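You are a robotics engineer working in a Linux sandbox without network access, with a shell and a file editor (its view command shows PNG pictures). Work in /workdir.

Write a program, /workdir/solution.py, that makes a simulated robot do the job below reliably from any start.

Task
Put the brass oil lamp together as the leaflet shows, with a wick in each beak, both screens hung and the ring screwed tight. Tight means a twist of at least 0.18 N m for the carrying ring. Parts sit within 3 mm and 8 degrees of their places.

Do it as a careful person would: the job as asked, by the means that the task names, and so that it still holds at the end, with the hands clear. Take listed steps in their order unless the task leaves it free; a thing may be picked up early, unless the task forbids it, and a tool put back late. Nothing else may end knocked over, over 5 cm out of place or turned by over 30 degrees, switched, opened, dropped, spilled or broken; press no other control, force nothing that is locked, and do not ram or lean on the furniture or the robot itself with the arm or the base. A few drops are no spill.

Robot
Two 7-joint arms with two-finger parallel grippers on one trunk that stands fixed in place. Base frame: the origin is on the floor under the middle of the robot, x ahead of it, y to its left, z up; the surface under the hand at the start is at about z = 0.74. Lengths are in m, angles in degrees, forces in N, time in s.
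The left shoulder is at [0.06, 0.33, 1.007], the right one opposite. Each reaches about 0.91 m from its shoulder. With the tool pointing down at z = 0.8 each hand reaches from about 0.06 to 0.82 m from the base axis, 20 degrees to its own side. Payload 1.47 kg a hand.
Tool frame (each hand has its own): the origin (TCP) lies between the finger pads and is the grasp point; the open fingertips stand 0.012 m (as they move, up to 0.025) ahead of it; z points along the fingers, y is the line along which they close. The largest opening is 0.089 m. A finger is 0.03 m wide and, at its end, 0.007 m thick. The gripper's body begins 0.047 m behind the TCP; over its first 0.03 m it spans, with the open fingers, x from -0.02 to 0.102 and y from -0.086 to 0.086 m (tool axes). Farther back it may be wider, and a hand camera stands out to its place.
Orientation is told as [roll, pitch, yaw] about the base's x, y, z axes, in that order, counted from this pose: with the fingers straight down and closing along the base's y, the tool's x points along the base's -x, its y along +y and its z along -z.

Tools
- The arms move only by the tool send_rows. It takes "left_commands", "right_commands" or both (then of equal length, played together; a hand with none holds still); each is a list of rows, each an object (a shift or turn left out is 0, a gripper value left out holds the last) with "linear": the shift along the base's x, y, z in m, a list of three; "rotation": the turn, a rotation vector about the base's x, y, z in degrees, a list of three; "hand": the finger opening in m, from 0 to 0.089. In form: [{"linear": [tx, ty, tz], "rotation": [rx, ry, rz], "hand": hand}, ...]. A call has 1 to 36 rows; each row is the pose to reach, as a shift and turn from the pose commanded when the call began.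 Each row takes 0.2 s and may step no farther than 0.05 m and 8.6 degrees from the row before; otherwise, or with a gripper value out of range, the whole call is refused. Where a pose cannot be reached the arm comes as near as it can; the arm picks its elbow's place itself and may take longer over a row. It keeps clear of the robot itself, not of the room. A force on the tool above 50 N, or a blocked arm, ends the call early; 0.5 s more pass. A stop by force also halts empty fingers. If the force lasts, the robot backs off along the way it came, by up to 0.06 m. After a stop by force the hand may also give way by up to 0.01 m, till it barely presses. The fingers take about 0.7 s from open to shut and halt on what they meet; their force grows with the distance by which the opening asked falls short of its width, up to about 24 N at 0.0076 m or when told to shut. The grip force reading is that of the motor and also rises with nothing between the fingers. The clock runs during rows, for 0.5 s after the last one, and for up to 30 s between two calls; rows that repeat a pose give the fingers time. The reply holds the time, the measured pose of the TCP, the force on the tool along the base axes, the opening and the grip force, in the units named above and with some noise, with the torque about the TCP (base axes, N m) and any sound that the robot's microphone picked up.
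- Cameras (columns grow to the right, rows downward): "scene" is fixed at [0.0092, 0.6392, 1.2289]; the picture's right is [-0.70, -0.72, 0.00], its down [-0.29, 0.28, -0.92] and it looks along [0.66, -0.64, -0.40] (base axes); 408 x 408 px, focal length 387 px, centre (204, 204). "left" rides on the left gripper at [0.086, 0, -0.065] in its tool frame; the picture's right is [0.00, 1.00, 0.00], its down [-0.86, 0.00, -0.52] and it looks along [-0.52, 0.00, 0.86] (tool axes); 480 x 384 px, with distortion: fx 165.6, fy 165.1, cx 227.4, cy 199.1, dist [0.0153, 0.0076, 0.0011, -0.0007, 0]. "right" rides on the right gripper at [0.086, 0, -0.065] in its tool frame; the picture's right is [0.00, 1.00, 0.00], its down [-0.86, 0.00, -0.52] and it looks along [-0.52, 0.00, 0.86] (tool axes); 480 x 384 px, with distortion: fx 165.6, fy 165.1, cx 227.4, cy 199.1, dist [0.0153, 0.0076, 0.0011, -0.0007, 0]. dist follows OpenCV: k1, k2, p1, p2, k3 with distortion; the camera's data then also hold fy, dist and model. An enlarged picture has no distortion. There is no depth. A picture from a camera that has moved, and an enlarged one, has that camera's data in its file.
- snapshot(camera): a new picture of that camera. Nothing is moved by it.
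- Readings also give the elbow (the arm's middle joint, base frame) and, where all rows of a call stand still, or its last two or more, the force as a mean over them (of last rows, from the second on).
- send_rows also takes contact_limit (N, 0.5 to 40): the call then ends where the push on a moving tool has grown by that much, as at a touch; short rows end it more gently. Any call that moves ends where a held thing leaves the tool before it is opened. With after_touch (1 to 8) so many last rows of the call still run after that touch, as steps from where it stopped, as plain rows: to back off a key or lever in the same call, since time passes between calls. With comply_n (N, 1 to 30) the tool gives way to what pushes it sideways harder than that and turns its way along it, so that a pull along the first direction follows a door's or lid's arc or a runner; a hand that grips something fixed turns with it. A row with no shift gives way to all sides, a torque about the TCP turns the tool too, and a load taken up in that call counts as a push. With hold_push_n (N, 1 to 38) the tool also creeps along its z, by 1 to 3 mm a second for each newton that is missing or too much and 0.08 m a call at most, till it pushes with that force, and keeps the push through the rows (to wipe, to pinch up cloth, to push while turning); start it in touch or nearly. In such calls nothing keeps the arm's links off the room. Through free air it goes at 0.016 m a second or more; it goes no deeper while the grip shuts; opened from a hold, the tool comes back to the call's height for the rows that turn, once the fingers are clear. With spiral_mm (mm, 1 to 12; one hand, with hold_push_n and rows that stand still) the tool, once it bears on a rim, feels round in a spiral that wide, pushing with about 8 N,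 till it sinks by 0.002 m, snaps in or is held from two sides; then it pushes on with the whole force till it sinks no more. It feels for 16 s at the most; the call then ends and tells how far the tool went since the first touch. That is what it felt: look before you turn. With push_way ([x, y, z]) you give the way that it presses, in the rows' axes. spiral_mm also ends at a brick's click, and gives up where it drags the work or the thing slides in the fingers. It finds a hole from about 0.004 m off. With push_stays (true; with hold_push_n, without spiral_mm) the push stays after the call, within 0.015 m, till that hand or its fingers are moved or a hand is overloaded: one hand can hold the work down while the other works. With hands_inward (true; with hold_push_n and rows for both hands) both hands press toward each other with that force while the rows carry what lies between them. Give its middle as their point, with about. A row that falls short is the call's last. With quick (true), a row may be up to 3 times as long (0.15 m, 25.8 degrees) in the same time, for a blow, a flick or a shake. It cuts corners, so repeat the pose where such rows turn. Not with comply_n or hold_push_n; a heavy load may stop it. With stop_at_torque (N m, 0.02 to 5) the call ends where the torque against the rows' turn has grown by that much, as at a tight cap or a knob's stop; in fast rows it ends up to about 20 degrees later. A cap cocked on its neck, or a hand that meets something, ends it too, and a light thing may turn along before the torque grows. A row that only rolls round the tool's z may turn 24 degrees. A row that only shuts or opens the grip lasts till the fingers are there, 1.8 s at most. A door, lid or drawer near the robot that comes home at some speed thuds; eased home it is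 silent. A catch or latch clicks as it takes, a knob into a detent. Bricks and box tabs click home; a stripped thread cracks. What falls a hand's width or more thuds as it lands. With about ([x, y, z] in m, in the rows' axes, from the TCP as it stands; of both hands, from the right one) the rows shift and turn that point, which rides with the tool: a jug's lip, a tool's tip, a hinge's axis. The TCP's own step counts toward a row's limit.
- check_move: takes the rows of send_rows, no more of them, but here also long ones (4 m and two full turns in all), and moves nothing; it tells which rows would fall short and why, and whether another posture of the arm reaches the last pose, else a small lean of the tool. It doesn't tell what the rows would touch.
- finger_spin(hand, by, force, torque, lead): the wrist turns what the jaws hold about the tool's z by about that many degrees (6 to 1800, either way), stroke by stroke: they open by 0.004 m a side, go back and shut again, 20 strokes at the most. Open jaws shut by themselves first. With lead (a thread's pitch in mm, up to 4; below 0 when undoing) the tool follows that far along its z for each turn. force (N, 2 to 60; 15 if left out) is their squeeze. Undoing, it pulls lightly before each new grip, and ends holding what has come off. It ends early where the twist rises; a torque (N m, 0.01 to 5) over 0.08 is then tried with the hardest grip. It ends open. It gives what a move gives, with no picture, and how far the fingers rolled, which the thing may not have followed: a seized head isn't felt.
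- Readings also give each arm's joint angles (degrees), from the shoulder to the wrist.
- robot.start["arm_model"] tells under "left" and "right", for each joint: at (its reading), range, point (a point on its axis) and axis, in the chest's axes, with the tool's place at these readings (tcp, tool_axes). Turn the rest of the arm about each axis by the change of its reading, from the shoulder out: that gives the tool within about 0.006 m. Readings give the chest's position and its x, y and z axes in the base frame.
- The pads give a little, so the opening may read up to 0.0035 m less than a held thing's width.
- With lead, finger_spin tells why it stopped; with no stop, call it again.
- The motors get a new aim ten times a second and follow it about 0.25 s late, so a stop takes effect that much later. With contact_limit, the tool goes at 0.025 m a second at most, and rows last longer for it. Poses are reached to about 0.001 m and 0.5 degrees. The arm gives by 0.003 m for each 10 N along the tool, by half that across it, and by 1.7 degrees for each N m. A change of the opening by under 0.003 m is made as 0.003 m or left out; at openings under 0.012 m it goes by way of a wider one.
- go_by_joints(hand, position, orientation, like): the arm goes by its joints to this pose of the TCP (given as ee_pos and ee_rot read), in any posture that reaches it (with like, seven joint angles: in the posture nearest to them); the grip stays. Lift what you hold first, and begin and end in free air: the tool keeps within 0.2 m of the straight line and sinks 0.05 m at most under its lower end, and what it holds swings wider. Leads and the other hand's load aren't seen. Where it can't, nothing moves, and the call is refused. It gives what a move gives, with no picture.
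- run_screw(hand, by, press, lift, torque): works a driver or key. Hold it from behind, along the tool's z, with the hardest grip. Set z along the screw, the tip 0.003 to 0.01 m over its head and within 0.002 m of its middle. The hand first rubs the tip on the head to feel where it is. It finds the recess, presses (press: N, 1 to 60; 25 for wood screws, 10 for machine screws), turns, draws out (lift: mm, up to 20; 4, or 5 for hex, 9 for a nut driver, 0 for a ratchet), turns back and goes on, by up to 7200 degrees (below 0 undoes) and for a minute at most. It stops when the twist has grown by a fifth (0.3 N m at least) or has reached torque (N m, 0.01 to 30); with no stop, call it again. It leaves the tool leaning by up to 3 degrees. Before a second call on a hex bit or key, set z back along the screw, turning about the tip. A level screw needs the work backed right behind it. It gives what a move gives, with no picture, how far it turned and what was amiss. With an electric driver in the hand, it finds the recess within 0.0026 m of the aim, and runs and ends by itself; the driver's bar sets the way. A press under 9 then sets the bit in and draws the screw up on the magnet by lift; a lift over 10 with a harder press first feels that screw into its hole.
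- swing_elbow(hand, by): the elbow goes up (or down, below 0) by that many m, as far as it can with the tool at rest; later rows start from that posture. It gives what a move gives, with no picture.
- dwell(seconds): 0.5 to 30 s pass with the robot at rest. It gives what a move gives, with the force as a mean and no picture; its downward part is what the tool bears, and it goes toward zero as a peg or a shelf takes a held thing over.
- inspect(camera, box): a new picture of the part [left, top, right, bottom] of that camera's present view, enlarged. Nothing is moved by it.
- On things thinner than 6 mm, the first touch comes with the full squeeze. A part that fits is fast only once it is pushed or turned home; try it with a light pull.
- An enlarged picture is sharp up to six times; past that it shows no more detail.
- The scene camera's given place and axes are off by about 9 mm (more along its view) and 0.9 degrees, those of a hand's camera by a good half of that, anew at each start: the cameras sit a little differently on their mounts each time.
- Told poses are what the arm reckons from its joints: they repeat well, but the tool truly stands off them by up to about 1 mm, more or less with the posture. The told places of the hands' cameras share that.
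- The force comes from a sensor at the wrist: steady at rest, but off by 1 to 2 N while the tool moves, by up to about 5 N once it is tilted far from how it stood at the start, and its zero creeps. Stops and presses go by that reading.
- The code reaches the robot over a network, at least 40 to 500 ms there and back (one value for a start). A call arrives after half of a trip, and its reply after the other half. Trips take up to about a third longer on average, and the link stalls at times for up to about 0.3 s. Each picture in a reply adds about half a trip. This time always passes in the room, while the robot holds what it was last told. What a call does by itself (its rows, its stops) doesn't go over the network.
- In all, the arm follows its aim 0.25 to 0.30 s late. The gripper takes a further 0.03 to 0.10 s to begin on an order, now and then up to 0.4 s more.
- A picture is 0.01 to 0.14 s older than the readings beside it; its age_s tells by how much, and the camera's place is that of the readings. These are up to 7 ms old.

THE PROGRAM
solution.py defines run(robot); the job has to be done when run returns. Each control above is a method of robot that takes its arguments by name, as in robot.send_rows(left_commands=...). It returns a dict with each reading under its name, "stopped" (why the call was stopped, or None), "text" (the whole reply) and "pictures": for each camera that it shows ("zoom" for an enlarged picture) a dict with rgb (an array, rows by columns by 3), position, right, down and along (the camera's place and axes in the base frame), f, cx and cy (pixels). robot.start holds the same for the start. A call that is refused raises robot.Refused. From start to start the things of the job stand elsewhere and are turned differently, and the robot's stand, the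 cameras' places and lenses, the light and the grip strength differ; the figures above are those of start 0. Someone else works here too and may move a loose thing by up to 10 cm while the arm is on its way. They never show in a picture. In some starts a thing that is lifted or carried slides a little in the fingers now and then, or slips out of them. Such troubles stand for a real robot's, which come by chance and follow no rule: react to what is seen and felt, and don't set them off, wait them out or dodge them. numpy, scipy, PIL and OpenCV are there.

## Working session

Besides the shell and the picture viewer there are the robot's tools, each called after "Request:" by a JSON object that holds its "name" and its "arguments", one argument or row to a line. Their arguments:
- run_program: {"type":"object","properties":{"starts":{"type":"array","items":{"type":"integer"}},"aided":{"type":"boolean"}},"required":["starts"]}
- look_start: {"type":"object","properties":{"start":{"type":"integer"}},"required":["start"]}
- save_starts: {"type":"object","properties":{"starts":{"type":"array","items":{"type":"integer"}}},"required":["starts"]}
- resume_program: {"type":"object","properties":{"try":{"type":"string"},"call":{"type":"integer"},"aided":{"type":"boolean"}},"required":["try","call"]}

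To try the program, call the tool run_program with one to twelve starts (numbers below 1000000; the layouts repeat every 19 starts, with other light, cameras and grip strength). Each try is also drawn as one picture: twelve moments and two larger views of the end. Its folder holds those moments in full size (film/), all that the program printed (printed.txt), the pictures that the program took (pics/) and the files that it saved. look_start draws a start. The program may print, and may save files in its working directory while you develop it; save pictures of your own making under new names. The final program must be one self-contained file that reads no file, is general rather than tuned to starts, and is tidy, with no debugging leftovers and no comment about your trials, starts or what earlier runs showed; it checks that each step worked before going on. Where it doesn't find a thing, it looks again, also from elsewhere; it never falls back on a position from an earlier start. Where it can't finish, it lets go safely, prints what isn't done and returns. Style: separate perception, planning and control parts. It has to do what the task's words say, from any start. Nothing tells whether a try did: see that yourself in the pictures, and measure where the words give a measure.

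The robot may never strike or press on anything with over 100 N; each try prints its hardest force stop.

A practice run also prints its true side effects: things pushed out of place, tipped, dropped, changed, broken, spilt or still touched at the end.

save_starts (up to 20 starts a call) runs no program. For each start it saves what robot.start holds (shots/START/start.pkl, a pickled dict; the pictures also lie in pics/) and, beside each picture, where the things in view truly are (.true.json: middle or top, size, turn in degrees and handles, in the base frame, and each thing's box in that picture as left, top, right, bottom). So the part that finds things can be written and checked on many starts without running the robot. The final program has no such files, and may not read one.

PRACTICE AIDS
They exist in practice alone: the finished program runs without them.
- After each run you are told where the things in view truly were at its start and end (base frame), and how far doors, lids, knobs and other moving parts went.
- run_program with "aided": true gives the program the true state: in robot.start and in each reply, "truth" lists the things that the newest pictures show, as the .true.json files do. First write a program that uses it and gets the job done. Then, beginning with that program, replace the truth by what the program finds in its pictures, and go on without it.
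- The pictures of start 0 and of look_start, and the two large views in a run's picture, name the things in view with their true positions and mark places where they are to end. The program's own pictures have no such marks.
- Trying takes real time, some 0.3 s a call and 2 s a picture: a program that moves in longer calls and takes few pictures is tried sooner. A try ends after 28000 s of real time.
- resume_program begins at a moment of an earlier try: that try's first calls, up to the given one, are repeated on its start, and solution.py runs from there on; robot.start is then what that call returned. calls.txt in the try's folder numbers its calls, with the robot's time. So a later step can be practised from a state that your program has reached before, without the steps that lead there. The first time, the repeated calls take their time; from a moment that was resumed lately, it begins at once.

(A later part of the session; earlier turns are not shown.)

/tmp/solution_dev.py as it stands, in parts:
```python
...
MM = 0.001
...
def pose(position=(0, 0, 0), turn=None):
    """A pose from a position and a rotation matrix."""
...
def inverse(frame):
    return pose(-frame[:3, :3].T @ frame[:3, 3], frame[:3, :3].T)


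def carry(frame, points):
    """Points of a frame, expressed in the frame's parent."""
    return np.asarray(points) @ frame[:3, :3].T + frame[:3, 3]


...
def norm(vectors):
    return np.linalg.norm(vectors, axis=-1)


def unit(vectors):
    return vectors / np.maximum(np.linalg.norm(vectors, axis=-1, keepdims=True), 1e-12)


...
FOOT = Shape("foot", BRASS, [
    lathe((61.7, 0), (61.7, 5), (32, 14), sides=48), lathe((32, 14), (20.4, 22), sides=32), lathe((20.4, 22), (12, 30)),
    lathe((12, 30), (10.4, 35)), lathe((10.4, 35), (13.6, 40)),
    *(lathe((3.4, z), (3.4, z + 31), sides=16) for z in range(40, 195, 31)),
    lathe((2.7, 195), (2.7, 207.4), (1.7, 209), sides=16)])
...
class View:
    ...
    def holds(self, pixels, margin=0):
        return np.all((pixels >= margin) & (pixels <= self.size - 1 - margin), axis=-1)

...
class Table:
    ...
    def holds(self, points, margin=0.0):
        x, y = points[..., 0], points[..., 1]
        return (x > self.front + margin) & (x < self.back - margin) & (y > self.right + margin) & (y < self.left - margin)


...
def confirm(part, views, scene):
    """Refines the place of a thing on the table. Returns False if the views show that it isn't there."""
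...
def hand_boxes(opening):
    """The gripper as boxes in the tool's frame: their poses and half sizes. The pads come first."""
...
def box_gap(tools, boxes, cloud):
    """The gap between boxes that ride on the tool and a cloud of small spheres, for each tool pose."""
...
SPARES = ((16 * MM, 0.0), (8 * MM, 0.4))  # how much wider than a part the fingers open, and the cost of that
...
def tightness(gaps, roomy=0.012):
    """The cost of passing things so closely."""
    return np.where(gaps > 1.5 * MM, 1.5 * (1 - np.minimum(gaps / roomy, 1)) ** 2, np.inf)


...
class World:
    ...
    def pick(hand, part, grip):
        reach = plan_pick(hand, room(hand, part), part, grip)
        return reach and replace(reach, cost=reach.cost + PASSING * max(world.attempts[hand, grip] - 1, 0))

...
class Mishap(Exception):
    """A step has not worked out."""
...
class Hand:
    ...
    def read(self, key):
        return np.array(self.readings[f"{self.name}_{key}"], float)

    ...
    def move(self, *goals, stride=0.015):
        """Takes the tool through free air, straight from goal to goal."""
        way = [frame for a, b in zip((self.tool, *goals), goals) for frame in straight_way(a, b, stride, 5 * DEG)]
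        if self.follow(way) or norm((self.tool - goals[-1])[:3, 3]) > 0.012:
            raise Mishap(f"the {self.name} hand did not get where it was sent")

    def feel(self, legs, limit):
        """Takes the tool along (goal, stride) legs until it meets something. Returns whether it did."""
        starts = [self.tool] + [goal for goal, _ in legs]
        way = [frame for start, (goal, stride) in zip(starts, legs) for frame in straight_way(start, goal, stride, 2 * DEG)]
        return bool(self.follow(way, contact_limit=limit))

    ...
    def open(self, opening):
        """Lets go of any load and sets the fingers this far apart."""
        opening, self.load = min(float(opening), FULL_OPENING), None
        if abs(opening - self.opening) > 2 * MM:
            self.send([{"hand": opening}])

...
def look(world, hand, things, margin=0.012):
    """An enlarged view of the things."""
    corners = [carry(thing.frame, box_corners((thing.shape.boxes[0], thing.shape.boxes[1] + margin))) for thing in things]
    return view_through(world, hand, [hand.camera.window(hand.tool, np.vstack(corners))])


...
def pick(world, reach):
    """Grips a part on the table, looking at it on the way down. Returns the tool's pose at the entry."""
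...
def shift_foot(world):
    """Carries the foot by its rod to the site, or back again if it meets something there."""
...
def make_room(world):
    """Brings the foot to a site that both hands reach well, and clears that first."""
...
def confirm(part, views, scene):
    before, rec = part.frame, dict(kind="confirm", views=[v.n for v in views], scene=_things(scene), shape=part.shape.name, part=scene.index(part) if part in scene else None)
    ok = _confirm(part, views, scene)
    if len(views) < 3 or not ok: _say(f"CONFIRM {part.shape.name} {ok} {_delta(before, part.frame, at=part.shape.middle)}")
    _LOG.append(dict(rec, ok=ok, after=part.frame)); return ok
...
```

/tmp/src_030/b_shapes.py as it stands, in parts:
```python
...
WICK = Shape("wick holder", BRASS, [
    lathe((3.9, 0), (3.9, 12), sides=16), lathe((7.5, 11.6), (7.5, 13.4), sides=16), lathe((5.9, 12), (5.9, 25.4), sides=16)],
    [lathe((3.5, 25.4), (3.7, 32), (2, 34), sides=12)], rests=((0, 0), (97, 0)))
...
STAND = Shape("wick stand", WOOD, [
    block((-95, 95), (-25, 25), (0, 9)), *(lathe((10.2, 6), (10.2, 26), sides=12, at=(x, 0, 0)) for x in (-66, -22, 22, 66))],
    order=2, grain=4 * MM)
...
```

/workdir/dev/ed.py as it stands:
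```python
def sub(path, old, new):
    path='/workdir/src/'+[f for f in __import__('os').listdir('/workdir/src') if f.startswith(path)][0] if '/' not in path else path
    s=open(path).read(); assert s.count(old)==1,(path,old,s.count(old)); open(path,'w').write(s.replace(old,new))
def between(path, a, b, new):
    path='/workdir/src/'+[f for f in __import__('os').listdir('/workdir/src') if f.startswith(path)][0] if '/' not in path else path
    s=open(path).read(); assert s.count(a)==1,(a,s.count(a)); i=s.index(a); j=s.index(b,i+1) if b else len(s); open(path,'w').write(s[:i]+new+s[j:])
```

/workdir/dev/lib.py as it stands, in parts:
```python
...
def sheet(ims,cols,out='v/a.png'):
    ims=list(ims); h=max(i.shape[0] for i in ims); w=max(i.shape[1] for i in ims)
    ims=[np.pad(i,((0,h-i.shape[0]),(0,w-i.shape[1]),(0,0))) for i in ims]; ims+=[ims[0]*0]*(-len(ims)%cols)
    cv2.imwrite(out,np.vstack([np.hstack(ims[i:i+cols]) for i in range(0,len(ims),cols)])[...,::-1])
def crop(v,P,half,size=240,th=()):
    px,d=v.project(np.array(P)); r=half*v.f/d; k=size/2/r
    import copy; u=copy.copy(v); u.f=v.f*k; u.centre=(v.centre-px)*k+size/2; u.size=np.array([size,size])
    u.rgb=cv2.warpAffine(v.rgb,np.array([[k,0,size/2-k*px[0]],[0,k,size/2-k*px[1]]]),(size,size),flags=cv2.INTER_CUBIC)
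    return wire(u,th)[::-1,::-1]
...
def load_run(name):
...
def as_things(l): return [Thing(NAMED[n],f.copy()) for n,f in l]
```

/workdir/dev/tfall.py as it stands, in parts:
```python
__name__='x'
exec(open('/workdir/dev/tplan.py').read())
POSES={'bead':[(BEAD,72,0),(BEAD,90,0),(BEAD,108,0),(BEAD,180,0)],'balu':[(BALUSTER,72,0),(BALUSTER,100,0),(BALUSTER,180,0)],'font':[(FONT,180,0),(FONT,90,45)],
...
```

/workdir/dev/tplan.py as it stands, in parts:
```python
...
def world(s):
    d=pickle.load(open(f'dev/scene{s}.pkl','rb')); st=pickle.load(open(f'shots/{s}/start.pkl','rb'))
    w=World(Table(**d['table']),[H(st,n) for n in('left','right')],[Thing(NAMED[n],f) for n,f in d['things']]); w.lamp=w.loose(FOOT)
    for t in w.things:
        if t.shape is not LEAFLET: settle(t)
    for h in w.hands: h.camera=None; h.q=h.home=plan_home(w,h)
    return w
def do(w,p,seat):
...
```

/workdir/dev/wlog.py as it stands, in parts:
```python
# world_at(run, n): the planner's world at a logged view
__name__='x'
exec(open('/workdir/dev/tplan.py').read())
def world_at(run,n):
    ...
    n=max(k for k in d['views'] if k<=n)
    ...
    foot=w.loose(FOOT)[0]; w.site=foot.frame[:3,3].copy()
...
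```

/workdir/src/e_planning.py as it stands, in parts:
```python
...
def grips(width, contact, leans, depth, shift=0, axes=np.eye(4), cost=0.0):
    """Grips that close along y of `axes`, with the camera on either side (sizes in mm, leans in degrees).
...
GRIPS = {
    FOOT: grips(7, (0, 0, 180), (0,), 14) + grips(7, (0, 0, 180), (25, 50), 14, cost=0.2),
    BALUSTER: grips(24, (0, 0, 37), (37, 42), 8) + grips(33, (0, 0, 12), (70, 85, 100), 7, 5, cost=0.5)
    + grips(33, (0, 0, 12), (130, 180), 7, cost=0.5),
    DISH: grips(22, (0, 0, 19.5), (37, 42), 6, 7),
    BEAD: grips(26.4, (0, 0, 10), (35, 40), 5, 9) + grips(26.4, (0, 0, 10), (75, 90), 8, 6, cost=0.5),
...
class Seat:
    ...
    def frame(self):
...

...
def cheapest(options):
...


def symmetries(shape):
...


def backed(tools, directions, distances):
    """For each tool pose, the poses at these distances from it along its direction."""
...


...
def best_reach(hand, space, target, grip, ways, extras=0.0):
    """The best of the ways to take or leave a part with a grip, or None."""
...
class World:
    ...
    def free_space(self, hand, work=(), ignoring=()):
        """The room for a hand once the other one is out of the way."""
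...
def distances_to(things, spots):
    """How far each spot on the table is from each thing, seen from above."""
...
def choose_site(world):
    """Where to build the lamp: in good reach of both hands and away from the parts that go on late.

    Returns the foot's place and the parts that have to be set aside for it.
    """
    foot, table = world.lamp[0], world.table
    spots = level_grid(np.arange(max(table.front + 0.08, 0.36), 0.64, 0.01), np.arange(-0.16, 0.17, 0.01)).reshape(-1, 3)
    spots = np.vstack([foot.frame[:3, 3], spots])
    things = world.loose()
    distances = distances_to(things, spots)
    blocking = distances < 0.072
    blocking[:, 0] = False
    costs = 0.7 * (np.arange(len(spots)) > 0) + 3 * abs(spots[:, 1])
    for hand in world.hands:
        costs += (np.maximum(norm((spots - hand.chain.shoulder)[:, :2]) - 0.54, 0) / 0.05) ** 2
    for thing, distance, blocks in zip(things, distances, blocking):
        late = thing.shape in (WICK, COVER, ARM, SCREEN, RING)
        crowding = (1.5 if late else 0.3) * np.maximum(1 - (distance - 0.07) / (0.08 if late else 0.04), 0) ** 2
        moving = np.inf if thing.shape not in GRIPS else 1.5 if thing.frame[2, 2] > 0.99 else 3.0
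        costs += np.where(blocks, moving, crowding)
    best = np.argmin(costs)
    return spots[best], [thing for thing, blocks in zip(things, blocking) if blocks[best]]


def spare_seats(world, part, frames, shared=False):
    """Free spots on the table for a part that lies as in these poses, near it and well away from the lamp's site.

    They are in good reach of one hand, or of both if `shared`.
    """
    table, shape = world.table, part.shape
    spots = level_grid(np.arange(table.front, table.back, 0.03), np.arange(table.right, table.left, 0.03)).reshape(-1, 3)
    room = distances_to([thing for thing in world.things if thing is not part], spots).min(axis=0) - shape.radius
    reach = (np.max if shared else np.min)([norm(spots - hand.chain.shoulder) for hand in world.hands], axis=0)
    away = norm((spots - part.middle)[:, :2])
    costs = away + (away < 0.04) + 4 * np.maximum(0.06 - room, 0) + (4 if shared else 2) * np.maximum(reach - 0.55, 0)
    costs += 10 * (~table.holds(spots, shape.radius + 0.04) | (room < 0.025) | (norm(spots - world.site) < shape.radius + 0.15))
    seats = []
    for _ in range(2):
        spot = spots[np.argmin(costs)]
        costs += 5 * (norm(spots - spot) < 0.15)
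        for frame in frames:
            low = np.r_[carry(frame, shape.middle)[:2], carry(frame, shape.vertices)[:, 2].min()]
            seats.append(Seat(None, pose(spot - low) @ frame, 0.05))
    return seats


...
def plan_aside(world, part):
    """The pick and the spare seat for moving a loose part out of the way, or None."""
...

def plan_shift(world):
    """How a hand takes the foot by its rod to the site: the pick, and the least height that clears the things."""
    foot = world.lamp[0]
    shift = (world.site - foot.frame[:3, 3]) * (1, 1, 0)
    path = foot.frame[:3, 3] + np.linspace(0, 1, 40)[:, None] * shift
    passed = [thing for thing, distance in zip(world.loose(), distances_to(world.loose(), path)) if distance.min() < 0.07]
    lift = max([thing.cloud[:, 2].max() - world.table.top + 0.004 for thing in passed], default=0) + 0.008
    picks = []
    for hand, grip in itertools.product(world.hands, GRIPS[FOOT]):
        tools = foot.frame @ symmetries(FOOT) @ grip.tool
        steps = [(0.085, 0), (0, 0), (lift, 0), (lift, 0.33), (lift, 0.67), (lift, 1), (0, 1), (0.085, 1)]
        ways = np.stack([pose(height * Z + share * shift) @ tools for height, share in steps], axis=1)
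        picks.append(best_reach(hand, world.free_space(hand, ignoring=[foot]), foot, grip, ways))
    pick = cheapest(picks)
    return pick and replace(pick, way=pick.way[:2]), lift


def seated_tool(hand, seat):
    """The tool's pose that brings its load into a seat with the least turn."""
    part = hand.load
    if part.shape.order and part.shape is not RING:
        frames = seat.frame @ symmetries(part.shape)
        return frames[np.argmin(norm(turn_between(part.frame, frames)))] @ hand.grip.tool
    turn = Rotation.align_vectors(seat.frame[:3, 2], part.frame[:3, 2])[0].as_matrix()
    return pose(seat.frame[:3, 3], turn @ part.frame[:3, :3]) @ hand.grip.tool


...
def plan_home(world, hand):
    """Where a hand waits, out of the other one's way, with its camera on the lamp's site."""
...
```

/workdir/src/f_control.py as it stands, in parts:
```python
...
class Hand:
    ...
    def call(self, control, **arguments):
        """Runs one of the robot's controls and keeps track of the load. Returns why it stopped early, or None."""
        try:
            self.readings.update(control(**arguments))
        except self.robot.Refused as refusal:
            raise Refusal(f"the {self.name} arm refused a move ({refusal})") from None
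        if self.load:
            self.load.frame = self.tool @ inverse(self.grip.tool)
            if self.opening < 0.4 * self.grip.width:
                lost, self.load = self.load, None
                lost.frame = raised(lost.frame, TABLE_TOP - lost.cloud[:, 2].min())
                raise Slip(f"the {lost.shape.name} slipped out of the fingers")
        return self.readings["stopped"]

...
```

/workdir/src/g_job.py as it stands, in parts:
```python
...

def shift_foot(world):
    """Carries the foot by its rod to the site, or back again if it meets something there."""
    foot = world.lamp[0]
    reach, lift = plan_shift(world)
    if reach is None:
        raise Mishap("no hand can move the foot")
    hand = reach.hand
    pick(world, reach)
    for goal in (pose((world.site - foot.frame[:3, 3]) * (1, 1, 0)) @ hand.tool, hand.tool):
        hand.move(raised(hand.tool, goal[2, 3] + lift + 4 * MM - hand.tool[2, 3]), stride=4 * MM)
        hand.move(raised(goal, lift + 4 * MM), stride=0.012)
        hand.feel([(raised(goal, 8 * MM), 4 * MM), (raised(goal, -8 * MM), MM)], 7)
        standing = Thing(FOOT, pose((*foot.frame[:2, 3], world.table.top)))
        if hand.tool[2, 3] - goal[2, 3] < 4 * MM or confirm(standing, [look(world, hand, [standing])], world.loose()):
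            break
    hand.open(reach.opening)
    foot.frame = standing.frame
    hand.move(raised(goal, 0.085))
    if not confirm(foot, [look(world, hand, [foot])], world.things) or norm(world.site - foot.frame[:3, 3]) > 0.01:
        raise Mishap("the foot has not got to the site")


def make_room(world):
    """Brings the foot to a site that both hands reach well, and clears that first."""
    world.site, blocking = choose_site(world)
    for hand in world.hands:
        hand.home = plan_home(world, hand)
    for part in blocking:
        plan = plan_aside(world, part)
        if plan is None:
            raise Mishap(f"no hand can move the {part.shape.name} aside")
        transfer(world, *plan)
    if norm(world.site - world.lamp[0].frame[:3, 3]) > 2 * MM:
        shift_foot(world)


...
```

```bash
cd /workdir; export OMP_NUM_THREADS=1 OPENBLAS_NUM_THREADS=1; cp -r src /tmp/src_031; cat > /tmp/e.py <<'EOF'
exec(open('/workdir/dev/ed.py').read())
sub('e_planning', "    FOOT: grips(7, (0, 0, 180), (0,), 14) + grips(7, (0, 0, 180), (25, 50), 14, cost=0.2),\n",
    "    FOOT: grips(7, (0, 0, 68), (45, 60), 12),\n")
sub('e_planning', """    Returns the foot's place and the parts that have to be set aside for it.
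""", """    Returns the foot's place and the parts that have to be set aside before it can slide there.
""")
sub('e_planning', """    distances = distances_to(things, spots)
    blocking = distances < 0.072
    blocking[:, 0] = False
""", """    paths = np.linspace(spots[0], spots, 20)
    passing = distances_to(things, paths.reshape(-1, 3)).reshape(len(things), *paths.shape[:2])
    distances, blocking = passing[:, -1], passing.min(axis=1) < np.minimum(passing[:, 0] - 0.5 * MM, 0.071)
""")
sub('e_planning', """    costs += 10 * (~table.holds(spots, shape.radius + 0.04) | (room < 0.025) | (norm(spots - world.site) < shape.radius + 0.15))
""", """    aside = cKDTree(np.linspace(world.lamp[0].frame[:3, 3], world.site, 20)).query(spots)[0] - shape.radius
    costs += 10 * (~table.holds(spots, shape.radius + 0.04) | (room < 0.025) | (aside < 0.085))
    costs += 10 * (norm(spots - world.site) < shape.radius + 0.15)
""")
between('e_planning', "def plan_shift(world):", "def seated_tool(", '''def plan_shift(world):
    """The best way to take the foot low by its rod, slide it to the site and leave it there, or None."""
    foot, picks = world.lamp[0], []
    shift = (world.site - foot.frame[:3, 3]) * (1, 1, 0)
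    for hand, grip in itertools.product(world.hands, GRIPS[FOOT]):
        tools = foot.frame @ symmetries(FOOT) @ grip.tool
        taking = backed(tools, unit(0.4 * Z - tools[:, :3, 2]), (0.085, 0))
        sliding = [pose(share * shift) @ taking[:, 1:] for share in (0.25, 0.5, 0.75, 1)]
        ways = np.concatenate([taking, *sliding, pose(shift) @ taking[:, :1]], axis=1)
        picks.append(best_reach(hand, world.free_space(hand, ignoring=[foot]), foot, grip, ways))
    return cheapest(picks)


''')
EOF
python3 /tmp/e.py; grep -n "def between" -A6 dev/ed.py; sed -n '/^def plan_shift/,/^def plan_stop/p' src/e_planning.py | tail -16 | head -6; cat > /tmp/a.py <<'EOF'
__name__='x'; exec(open('/workdir/dev/tplan.py').read())
for s in range(19):
    w=world(s); t0=time.time(); w.site,aside=choose_site(w); out=f'{s} foot {w.lamp[0].frame[:2,3]} site {w.site[:2]} aside {[a.shape.name for a in aside]} {time.time()-t0:.1f}s'
    for h in w.hands: h.q=h.home=plan_home(w,h)
    for a in aside: p=plan_aside(w,a); out+=' '+(do(w,*p) if p else 'NONE')
    p=plan_shift(w); print(out, p and (p.hand.name,round(float(p.cost),2),GRIPS[FOOT].index(p.grip),round(float(box_gap(p.way[1:2],(hand_boxes(.007)[0][6:],hand_boxes(.007)[1][6:]),w.lamp[0].cloud)[0])*1000,1)),flush=True)
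EOF
python3 /tmp/a.py
```

```text
4:def between(path, a, b, new):
5-    path='/workdir/src/'+[f for f in __import__('os').listdir('/workdir/src') if f.startswith(path)][0] if '/' not in path else path
6-    s=open(path).read(); assert s.count(a)==1,(a,s.count(a)); i=s.index(a); j=s.index(b,i+1) if b else len(s); open(path,'w').write(s[:i]+new+s[j:])
        ways = np.concatenate([taking, *sliding, pose(shift) @ taking[:, :1]], axis=1)
        picks.append(best_reach(hand, world.free_space(hand, ignoring=[foot]), foot, grip, ways))
    return cheapest(picks)


def seated_tool(hand, seat):
0 foot [ 0.74 -0.05] site [0.48 0.01] aside ['oil font'] 0.1s l0/0.0/0.0 ('right', 0.16, 0, -0.6)
1 foot [ 0.65 -0.19] site [ 0.37 -0.1 ] aside ['screen arm'] 0.2s l0/0.0/0.0 ('right', 0.14, 1, 17.4)
2 foot [ 0.72 -0.07] site [0.51 0.01] aside ['drip dish'] 0.1s r0/0.2/0.1 ('right', 0.15, 1, 17.5)
3 foot [ 0.68 -0.15] site [ 0.43 -0.03] aside [] 0.1s ('right', 0.14, 1, 17.4)
4 foot [ 0.6  -0.04] site [ 0.41 -0.09] aside [] 0.1s ('right', 0.13, 1, 17.5)
5 foot [0.5  0.06] site [0.49 0.01] aside [] 0.2s ('left', 0.1, 1, 17.4)
6 foot [ 0.57 -0.11] site [ 0.37 -0.09] aside ['screen arm'] 0.2s l0/0.0/0.0 ('right', 0.11, 1, 17.5)
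7 foot [0.66 0.02] site [0.5  0.01] aside [] 0.2s ('right', 0.15, 1, 17.5)
8 foot [ 0.64 -0.1 ] site [0.49 0.05] aside [] 0.1s ('right', 0.15, 1, 17.4)
9 foot [ 0.45 -0.08] site [ 0.45 -0.08] aside [] 0.2s ('right', 0.07, 1, 17.4)
10 foot [ 0.6  -0.06] site [0.48 0.  ] aside ['cover'] 0.2s l0/0.0/0.0 ('right', 0.14, 1, 17.5)
11 foot [0.6  0.08] site [0.42 0.02] aside [] 0.2s ('left', 0.13, 1, 17.5)
12 foot [ 0.49 -0.08] site [ 0.48 -0.04] aside [] 0.2s ('right', 0.1, 1, 17.5)
13 foot [ 0.73 -0.03] site [0.41 0.16] aside ['drip dish', 'cover'] 0.2s l0/0.2/0.1 r0/0.0/0.0 ('left', 0.23, 2, 10.9)
14 foot [ 0.56 -0.08] site [ 0.51 -0.02] aside [] 0.1s ('right', 0.12, 1, 17.8)
15 foot [ 0.35 -0.14] site [ 0.35 -0.14] aside [] 0.2s ('right', 0.0, 1, 17.4)
16 foot [ 0.62 -0.17] site [ 0.42 -0.05] aside ['bead'] 0.1s l0/0.1/0.1 ('right', 0.13, 1, 17.4)
17 foot [ 0.7  -0.17] site [0.48 0.  ] aside ['oil font'] 0.2s l0/0.0/0.0 ('right', 0.16, 1, 17.5)
18 foot [ 0.61 -0.15] site [0.49 0.  ] aside ['drip dish'] 0.1s r0/0.2/0.1 ('right', 0.12, 1, 17.5)
```

```bash
cd /workdir; export OMP_NUM_THREADS=1 OPENBLAS_NUM_THREADS=1; cat > /tmp/e.py <<'EOF'
exec(open('/workdir/dev/ed.py').read())
sub('e_planning', """        picks.append(best_reach(hand, world.free_space(hand, ignoring=[foot]), foot, grip, ways))
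""", """        rod = tightness(3 * box_gap(taking[0], hand_boxes(grip.width + SPARES[0][0]), foot.cloud).min())
        picks.append(best_reach(hand, world.free_space(hand, ignoring=[foot]), foot, grip, ways, rod))
""")
between('g_job', "def shift_foot(world):", "def make_room(", '''def shift_foot(world):
    """Slides the foot along the table to the site; it is too heavy to hang safely by its smooth rod."""
    foot, reach = world.lamp[0], plan_shift(world)
    if reach is None:
        raise Mishap("no hand can move the foot")
    hand = reach.hand
    pick(world, replace(reach, way=reach.way[:2]))
    hand.feel([(pose((world.site - foot.frame[:3, 3]) * (1, 1, 0) + MM * Z) @ hand.tool, 4 * MM)], 14)
    hand.open(reach.opening)
    foot.frame = pose((*foot.frame[:2, 3], world.table.top))
    hand.move(pose((reach.way[0] - reach.way[1])[:3, 3]) @ hand.tool)
    if not confirm(foot, [look(world, hand, [foot])], world.things) or norm(world.site - foot.frame[:3, 3]) > 0.01:
        raise Mishap("the foot has not got to the site")


''')
sub('f_control', """            if self.opening < 0.4 * self.grip.width:
""", """            if self.opening < 0.4 * self.grip.width or "left the tool" in (self.readings["stopped"] or ""):
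""")
EOF
python3 /tmp/e.py; cat > /tmp/a.py <<'EOF'
exec(open('/workdir/dev/wlog.py').read())
ims=[]
for run in ('031_start74','025_start17'):
    d,view,cams=load_run(run); ns=sorted(d['views'])
    th=as_things(d['views'][ns[12]]['things']); p=[t for t in th if t.shape is WICK and t.frame[2,2]<.9][0]; st=[t for t in th if t.shape is STAND][0]
    print(run,p.middle*1000,p.frame[:3,2],'in stand',carry(inverse(st.frame),p.middle)*1000,(inverse(st.frame)@p.frame)[:3,2],st.frame[:3,3]*1000)
    print([ (t['centre'],t['tilt']) for t in view(ns[6]).truth if t['name']=='wick holder' and t['tilt']>5])
    ims+=[crop(view(n,True),p.middle,.05,330,[p,st] if k%2 else []) for k,n in enumerate(ns[6:10])]
sheet(ims,4)
EOF
python3 /tmp/a.py; grep -n "^WICK\|^STAND" -A3 src/b_shapes.py
```

```text
031_start74 [ 435.84 -349.13  758.28] [ 0.29  0.95 -0.09] in stand [ 12.96 -21.29  18.27] [ 0.9  -0.43 -0.09] [ 416.63 -365.    740.01]
[([0.437, -0.35, 0.759], 97)]
025_start17 [ 436.8  -350.91  758.76] [ 0.28  0.94 -0.16] in stand [ 12.96 -21.19  18.75] [ 0.89 -0.42 -0.16] [ 417.74 -366.84  740.01]
[([0.437, -0.35, 0.759], 97)]
100:WICK = Shape("wick holder", BRASS, [
101-    lathe((3.9, 0), (3.9, 12), sides=16), lathe((7.5, 11.6), (7.5, 13.4), sides=16), lathe((5.9, 12), (5.9, 25.4), sides=16)],
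102-    [lathe((3.5, 25.4), (3.7, 32), (2, 34), sides=12)], rests=((0, 0), (97, 0)))
103-COVER = Shape("cover", BRASS, [
--
117:STAND = Shape("wick stand", WOOD, [
118-    block((-95, 95), (-25, 25), (0, 9)), *(lathe((10.2, 6), (10.2, 26), sides=12, at=(x, 0, 0)) for x in (-66, -22, 22, 66))],
119-    order=2, grain=4 * MM)
120-REST = Shape("screen rest", WOOD, [
--
125:WICK_SOCKET, SCREEN_SOCKET = pose((50 * MM, 0, 18.4 * MM)), pose((88 * MM, 0, 1.7 * MM))
126-STOCK = {STAND: 1, REST: 1, FOOT: 1, DISH: 1, FONT: 1, COVER: 1, ARM: 1, SCREEN: 2, BALUSTER: 1, RING: 1, BEAD: 1, WICK: 4}
```

View /workdir/v/a.png

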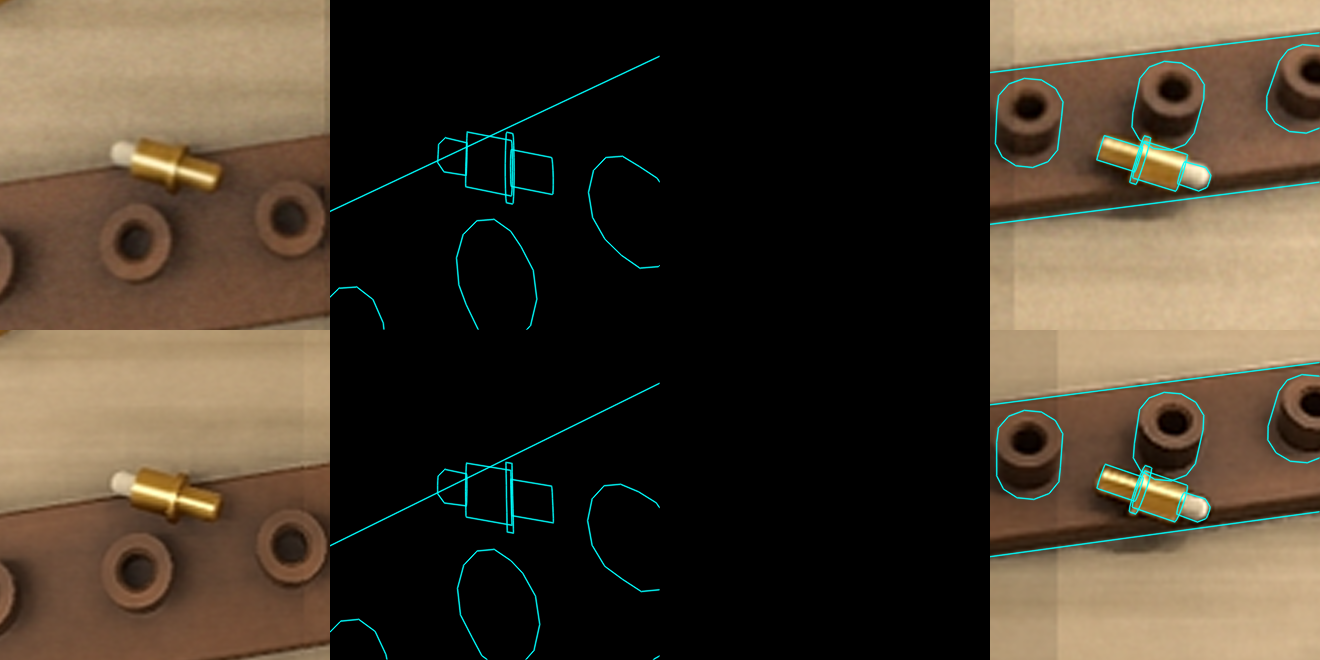

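```bash
cd /workdir; ls; wc -l src/*; cat build.sh; cat dev/ed.py; cat dev/wlog.py; cat dev/tplan.py
```

```text
build.sh
dev
mont.py
pics
runs
shots
show.py
solution.py
src
start0
v
   108 src/a_geometry.py
   126 src/b_shapes.py
   298 src/c_vision.py
   315 src/c_vision_find.py
   154 src/c_vision_track.py
   270 src/d_kinematics.py
   528 src/e_planning.py
   142 src/f_control.py
   529 src/g_job.py
  2470 total
#!/bin/bash
# build.sh [dev [extra.py]]
cd /workdir
if [ "$1" = dev ]; then cat $(ls src/*.py | LC_ALL=C sort) $2 dev/wrap.py > solution.py; else cat $(ls src/*.py | LC_ALL=C sort) > solution.py; fi
python3 -m py_compile solution.py && wc -l solution.py; rm -rf __pycache__
def sub(path, old, new):
    path='/workdir/src/'+[f for f in __import__('os').listdir('/workdir/src') if f.startswith(path)][0] if '/' not in path else path
    s=open(path).read(); assert s.count(old)==1,(path,old,s.count(old)); open(path,'w').write(s.replace(old,new))
def between(path, a, b, new):
    path='/workdir/src/'+[f for f in __import__('os').listdir('/workdir/src') if f.startswith(path)][0] if '/' not in path else path
    s=open(path).read(); assert s.count(a)==1,(a,s.count(a)); i=s.index(a); j=s.index(b,i+1) if b else len(s); open(path,'w').write(s[:i]+new+s[j:])
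# world_at(run, n): the planner's world at a logged view
__name__='x'
exec(open('/workdir/dev/tplan.py').read())
def world_at(run,n):
    d=pickle.load(open(f'runs/{run}/log.pkl','rb')); s=int(run.split('start')[1])%19; st=pickle.load(open(f'shots/{s}/start.pkl','rb'))
    n=max(k for k in d['views'] if k<=n)
    w=World(Table(**d['table']),[H(st,x) for x in('left','right')],as_things(d['views'][n]['things']))
    foot=w.loose(FOOT)[0]; w.site=foot.frame[:3,3].copy()
    w.lamp=[foot]+sorted([t for t in w.things if t is not foot and t.shape.colour==BRASS and t.middle[2]>.79 and norm((t.middle-foot.middle)[:2])<.1],key=lambda t:ORDER.index(t.shape))
    for h in w.hands: h.camera=None; h.q=h.home=plan_home(w,h)
    return w
exec(open('/workdir/dev/lib.py').read())
class H:
    def __init__(s,st,n):
        s.name=n; s.side=1 if n=='left' else -1; s.chain=Chain(st['arm_model'][n],pose(st['chest position'])); s.opening=.089; s.load=None
        s.home=s.q=s.chain.postures([tool_pose([.3,s.side*.36,1.12],[0,0,180])])[0][0]
def world(s):
    d=pickle.load(open(f'dev/scene{s}.pkl','rb')); st=pickle.load(open(f'shots/{s}/start.pkl','rb'))
    w=World(Table(**d['table']),[H(st,n) for n in('left','right')],[Thing(NAMED[n],f) for n,f in d['things']]); w.lamp=w.loose(FOOT)
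    for t in w.things:
        if t.shape is not LEAFLET: settle(t)
    for h in w.hands: h.camera=None; h.q=h.home=plan_home(w,h)
    return w
def do(w,p,seat):
    part=p.target; shape=part.shape; h=p.hand; h.load=part; q=plan_place(h,w.free_space(h,w.lamp),shape,seat,p.grip); out=f'{h.name[0]}{GRIPS[shape].index(p.grip)}/{p.cost:.1f}'
    if not q or q.cost>PASSING:
        o=w.other(h); sp=w.free_space(o,w.lamp,[part]); on=[plan_place(o,sp,shape,seat,g) for g in GRIPS[shape]]
        m=plan_meeting(w,h,part,p.grip,on)
        if m: q=[x for x in on if x and x.grip is m[1].grip][0]; out+=f'>{GRIPS[shape].index(q.grip)}/{m[0].cost:.1f}'
    h.load=None
    if not q: return out+'/NOPLACE'
    if seat.host: part.frame=seat.frame; w.lamp.append(part)
    else: part.frame=q.way[-1]@inverse(q.grip.tool); settle(part)
    return out+f'/{q.cost:.1f}'
def sim(s,w=None):
    w=w or world(s); t0=time.time(); w.site,aside=choose_site(w); out=f'{s} site {w.site[:2]} aside {[a.shape.name for a in aside]}'
    for h in w.hands: h.q=h.home=plan_home(w,h)
    for a in aside: p=plan_aside(w,a); out+=' '+(do(w,*p) if p else 'NONE')
    if norm(w.site-w.lamp[0].frame[:3,3])>.002:
        p,lift=plan_shift(w); out+=f' shift {p and (p.hand.name[0],round(float(p.cost),1))} {lift:.3f}'; w.lamp[0].frame=pose(w.site)
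    out+=' |'
    for _ in range(18):
        shape=next_shape(w)
        if not shape: break
        parts=w.loose(shape); seats=free_seats(w,shape); p=plan_fetch(w,parts,seats); tag=shape.name.split()[-1][:3]
        if not p: p=plan_clearing(w,parts,seats); tag+=f'!CLEAR({p and p[0].target.shape.name})'
        if not p: parts[0].frame=seats[0].frame; w.lamp.append(parts[0]); out+=f' {tag}:NONE'
        else: out+=f' {tag}:'+do(w,*p)
    print(out,f't={time.time()-t0:.0f}',flush=True)
if __name__=='__main__':
    for s in map(int,sys.argv[1:]): sim(s)
```

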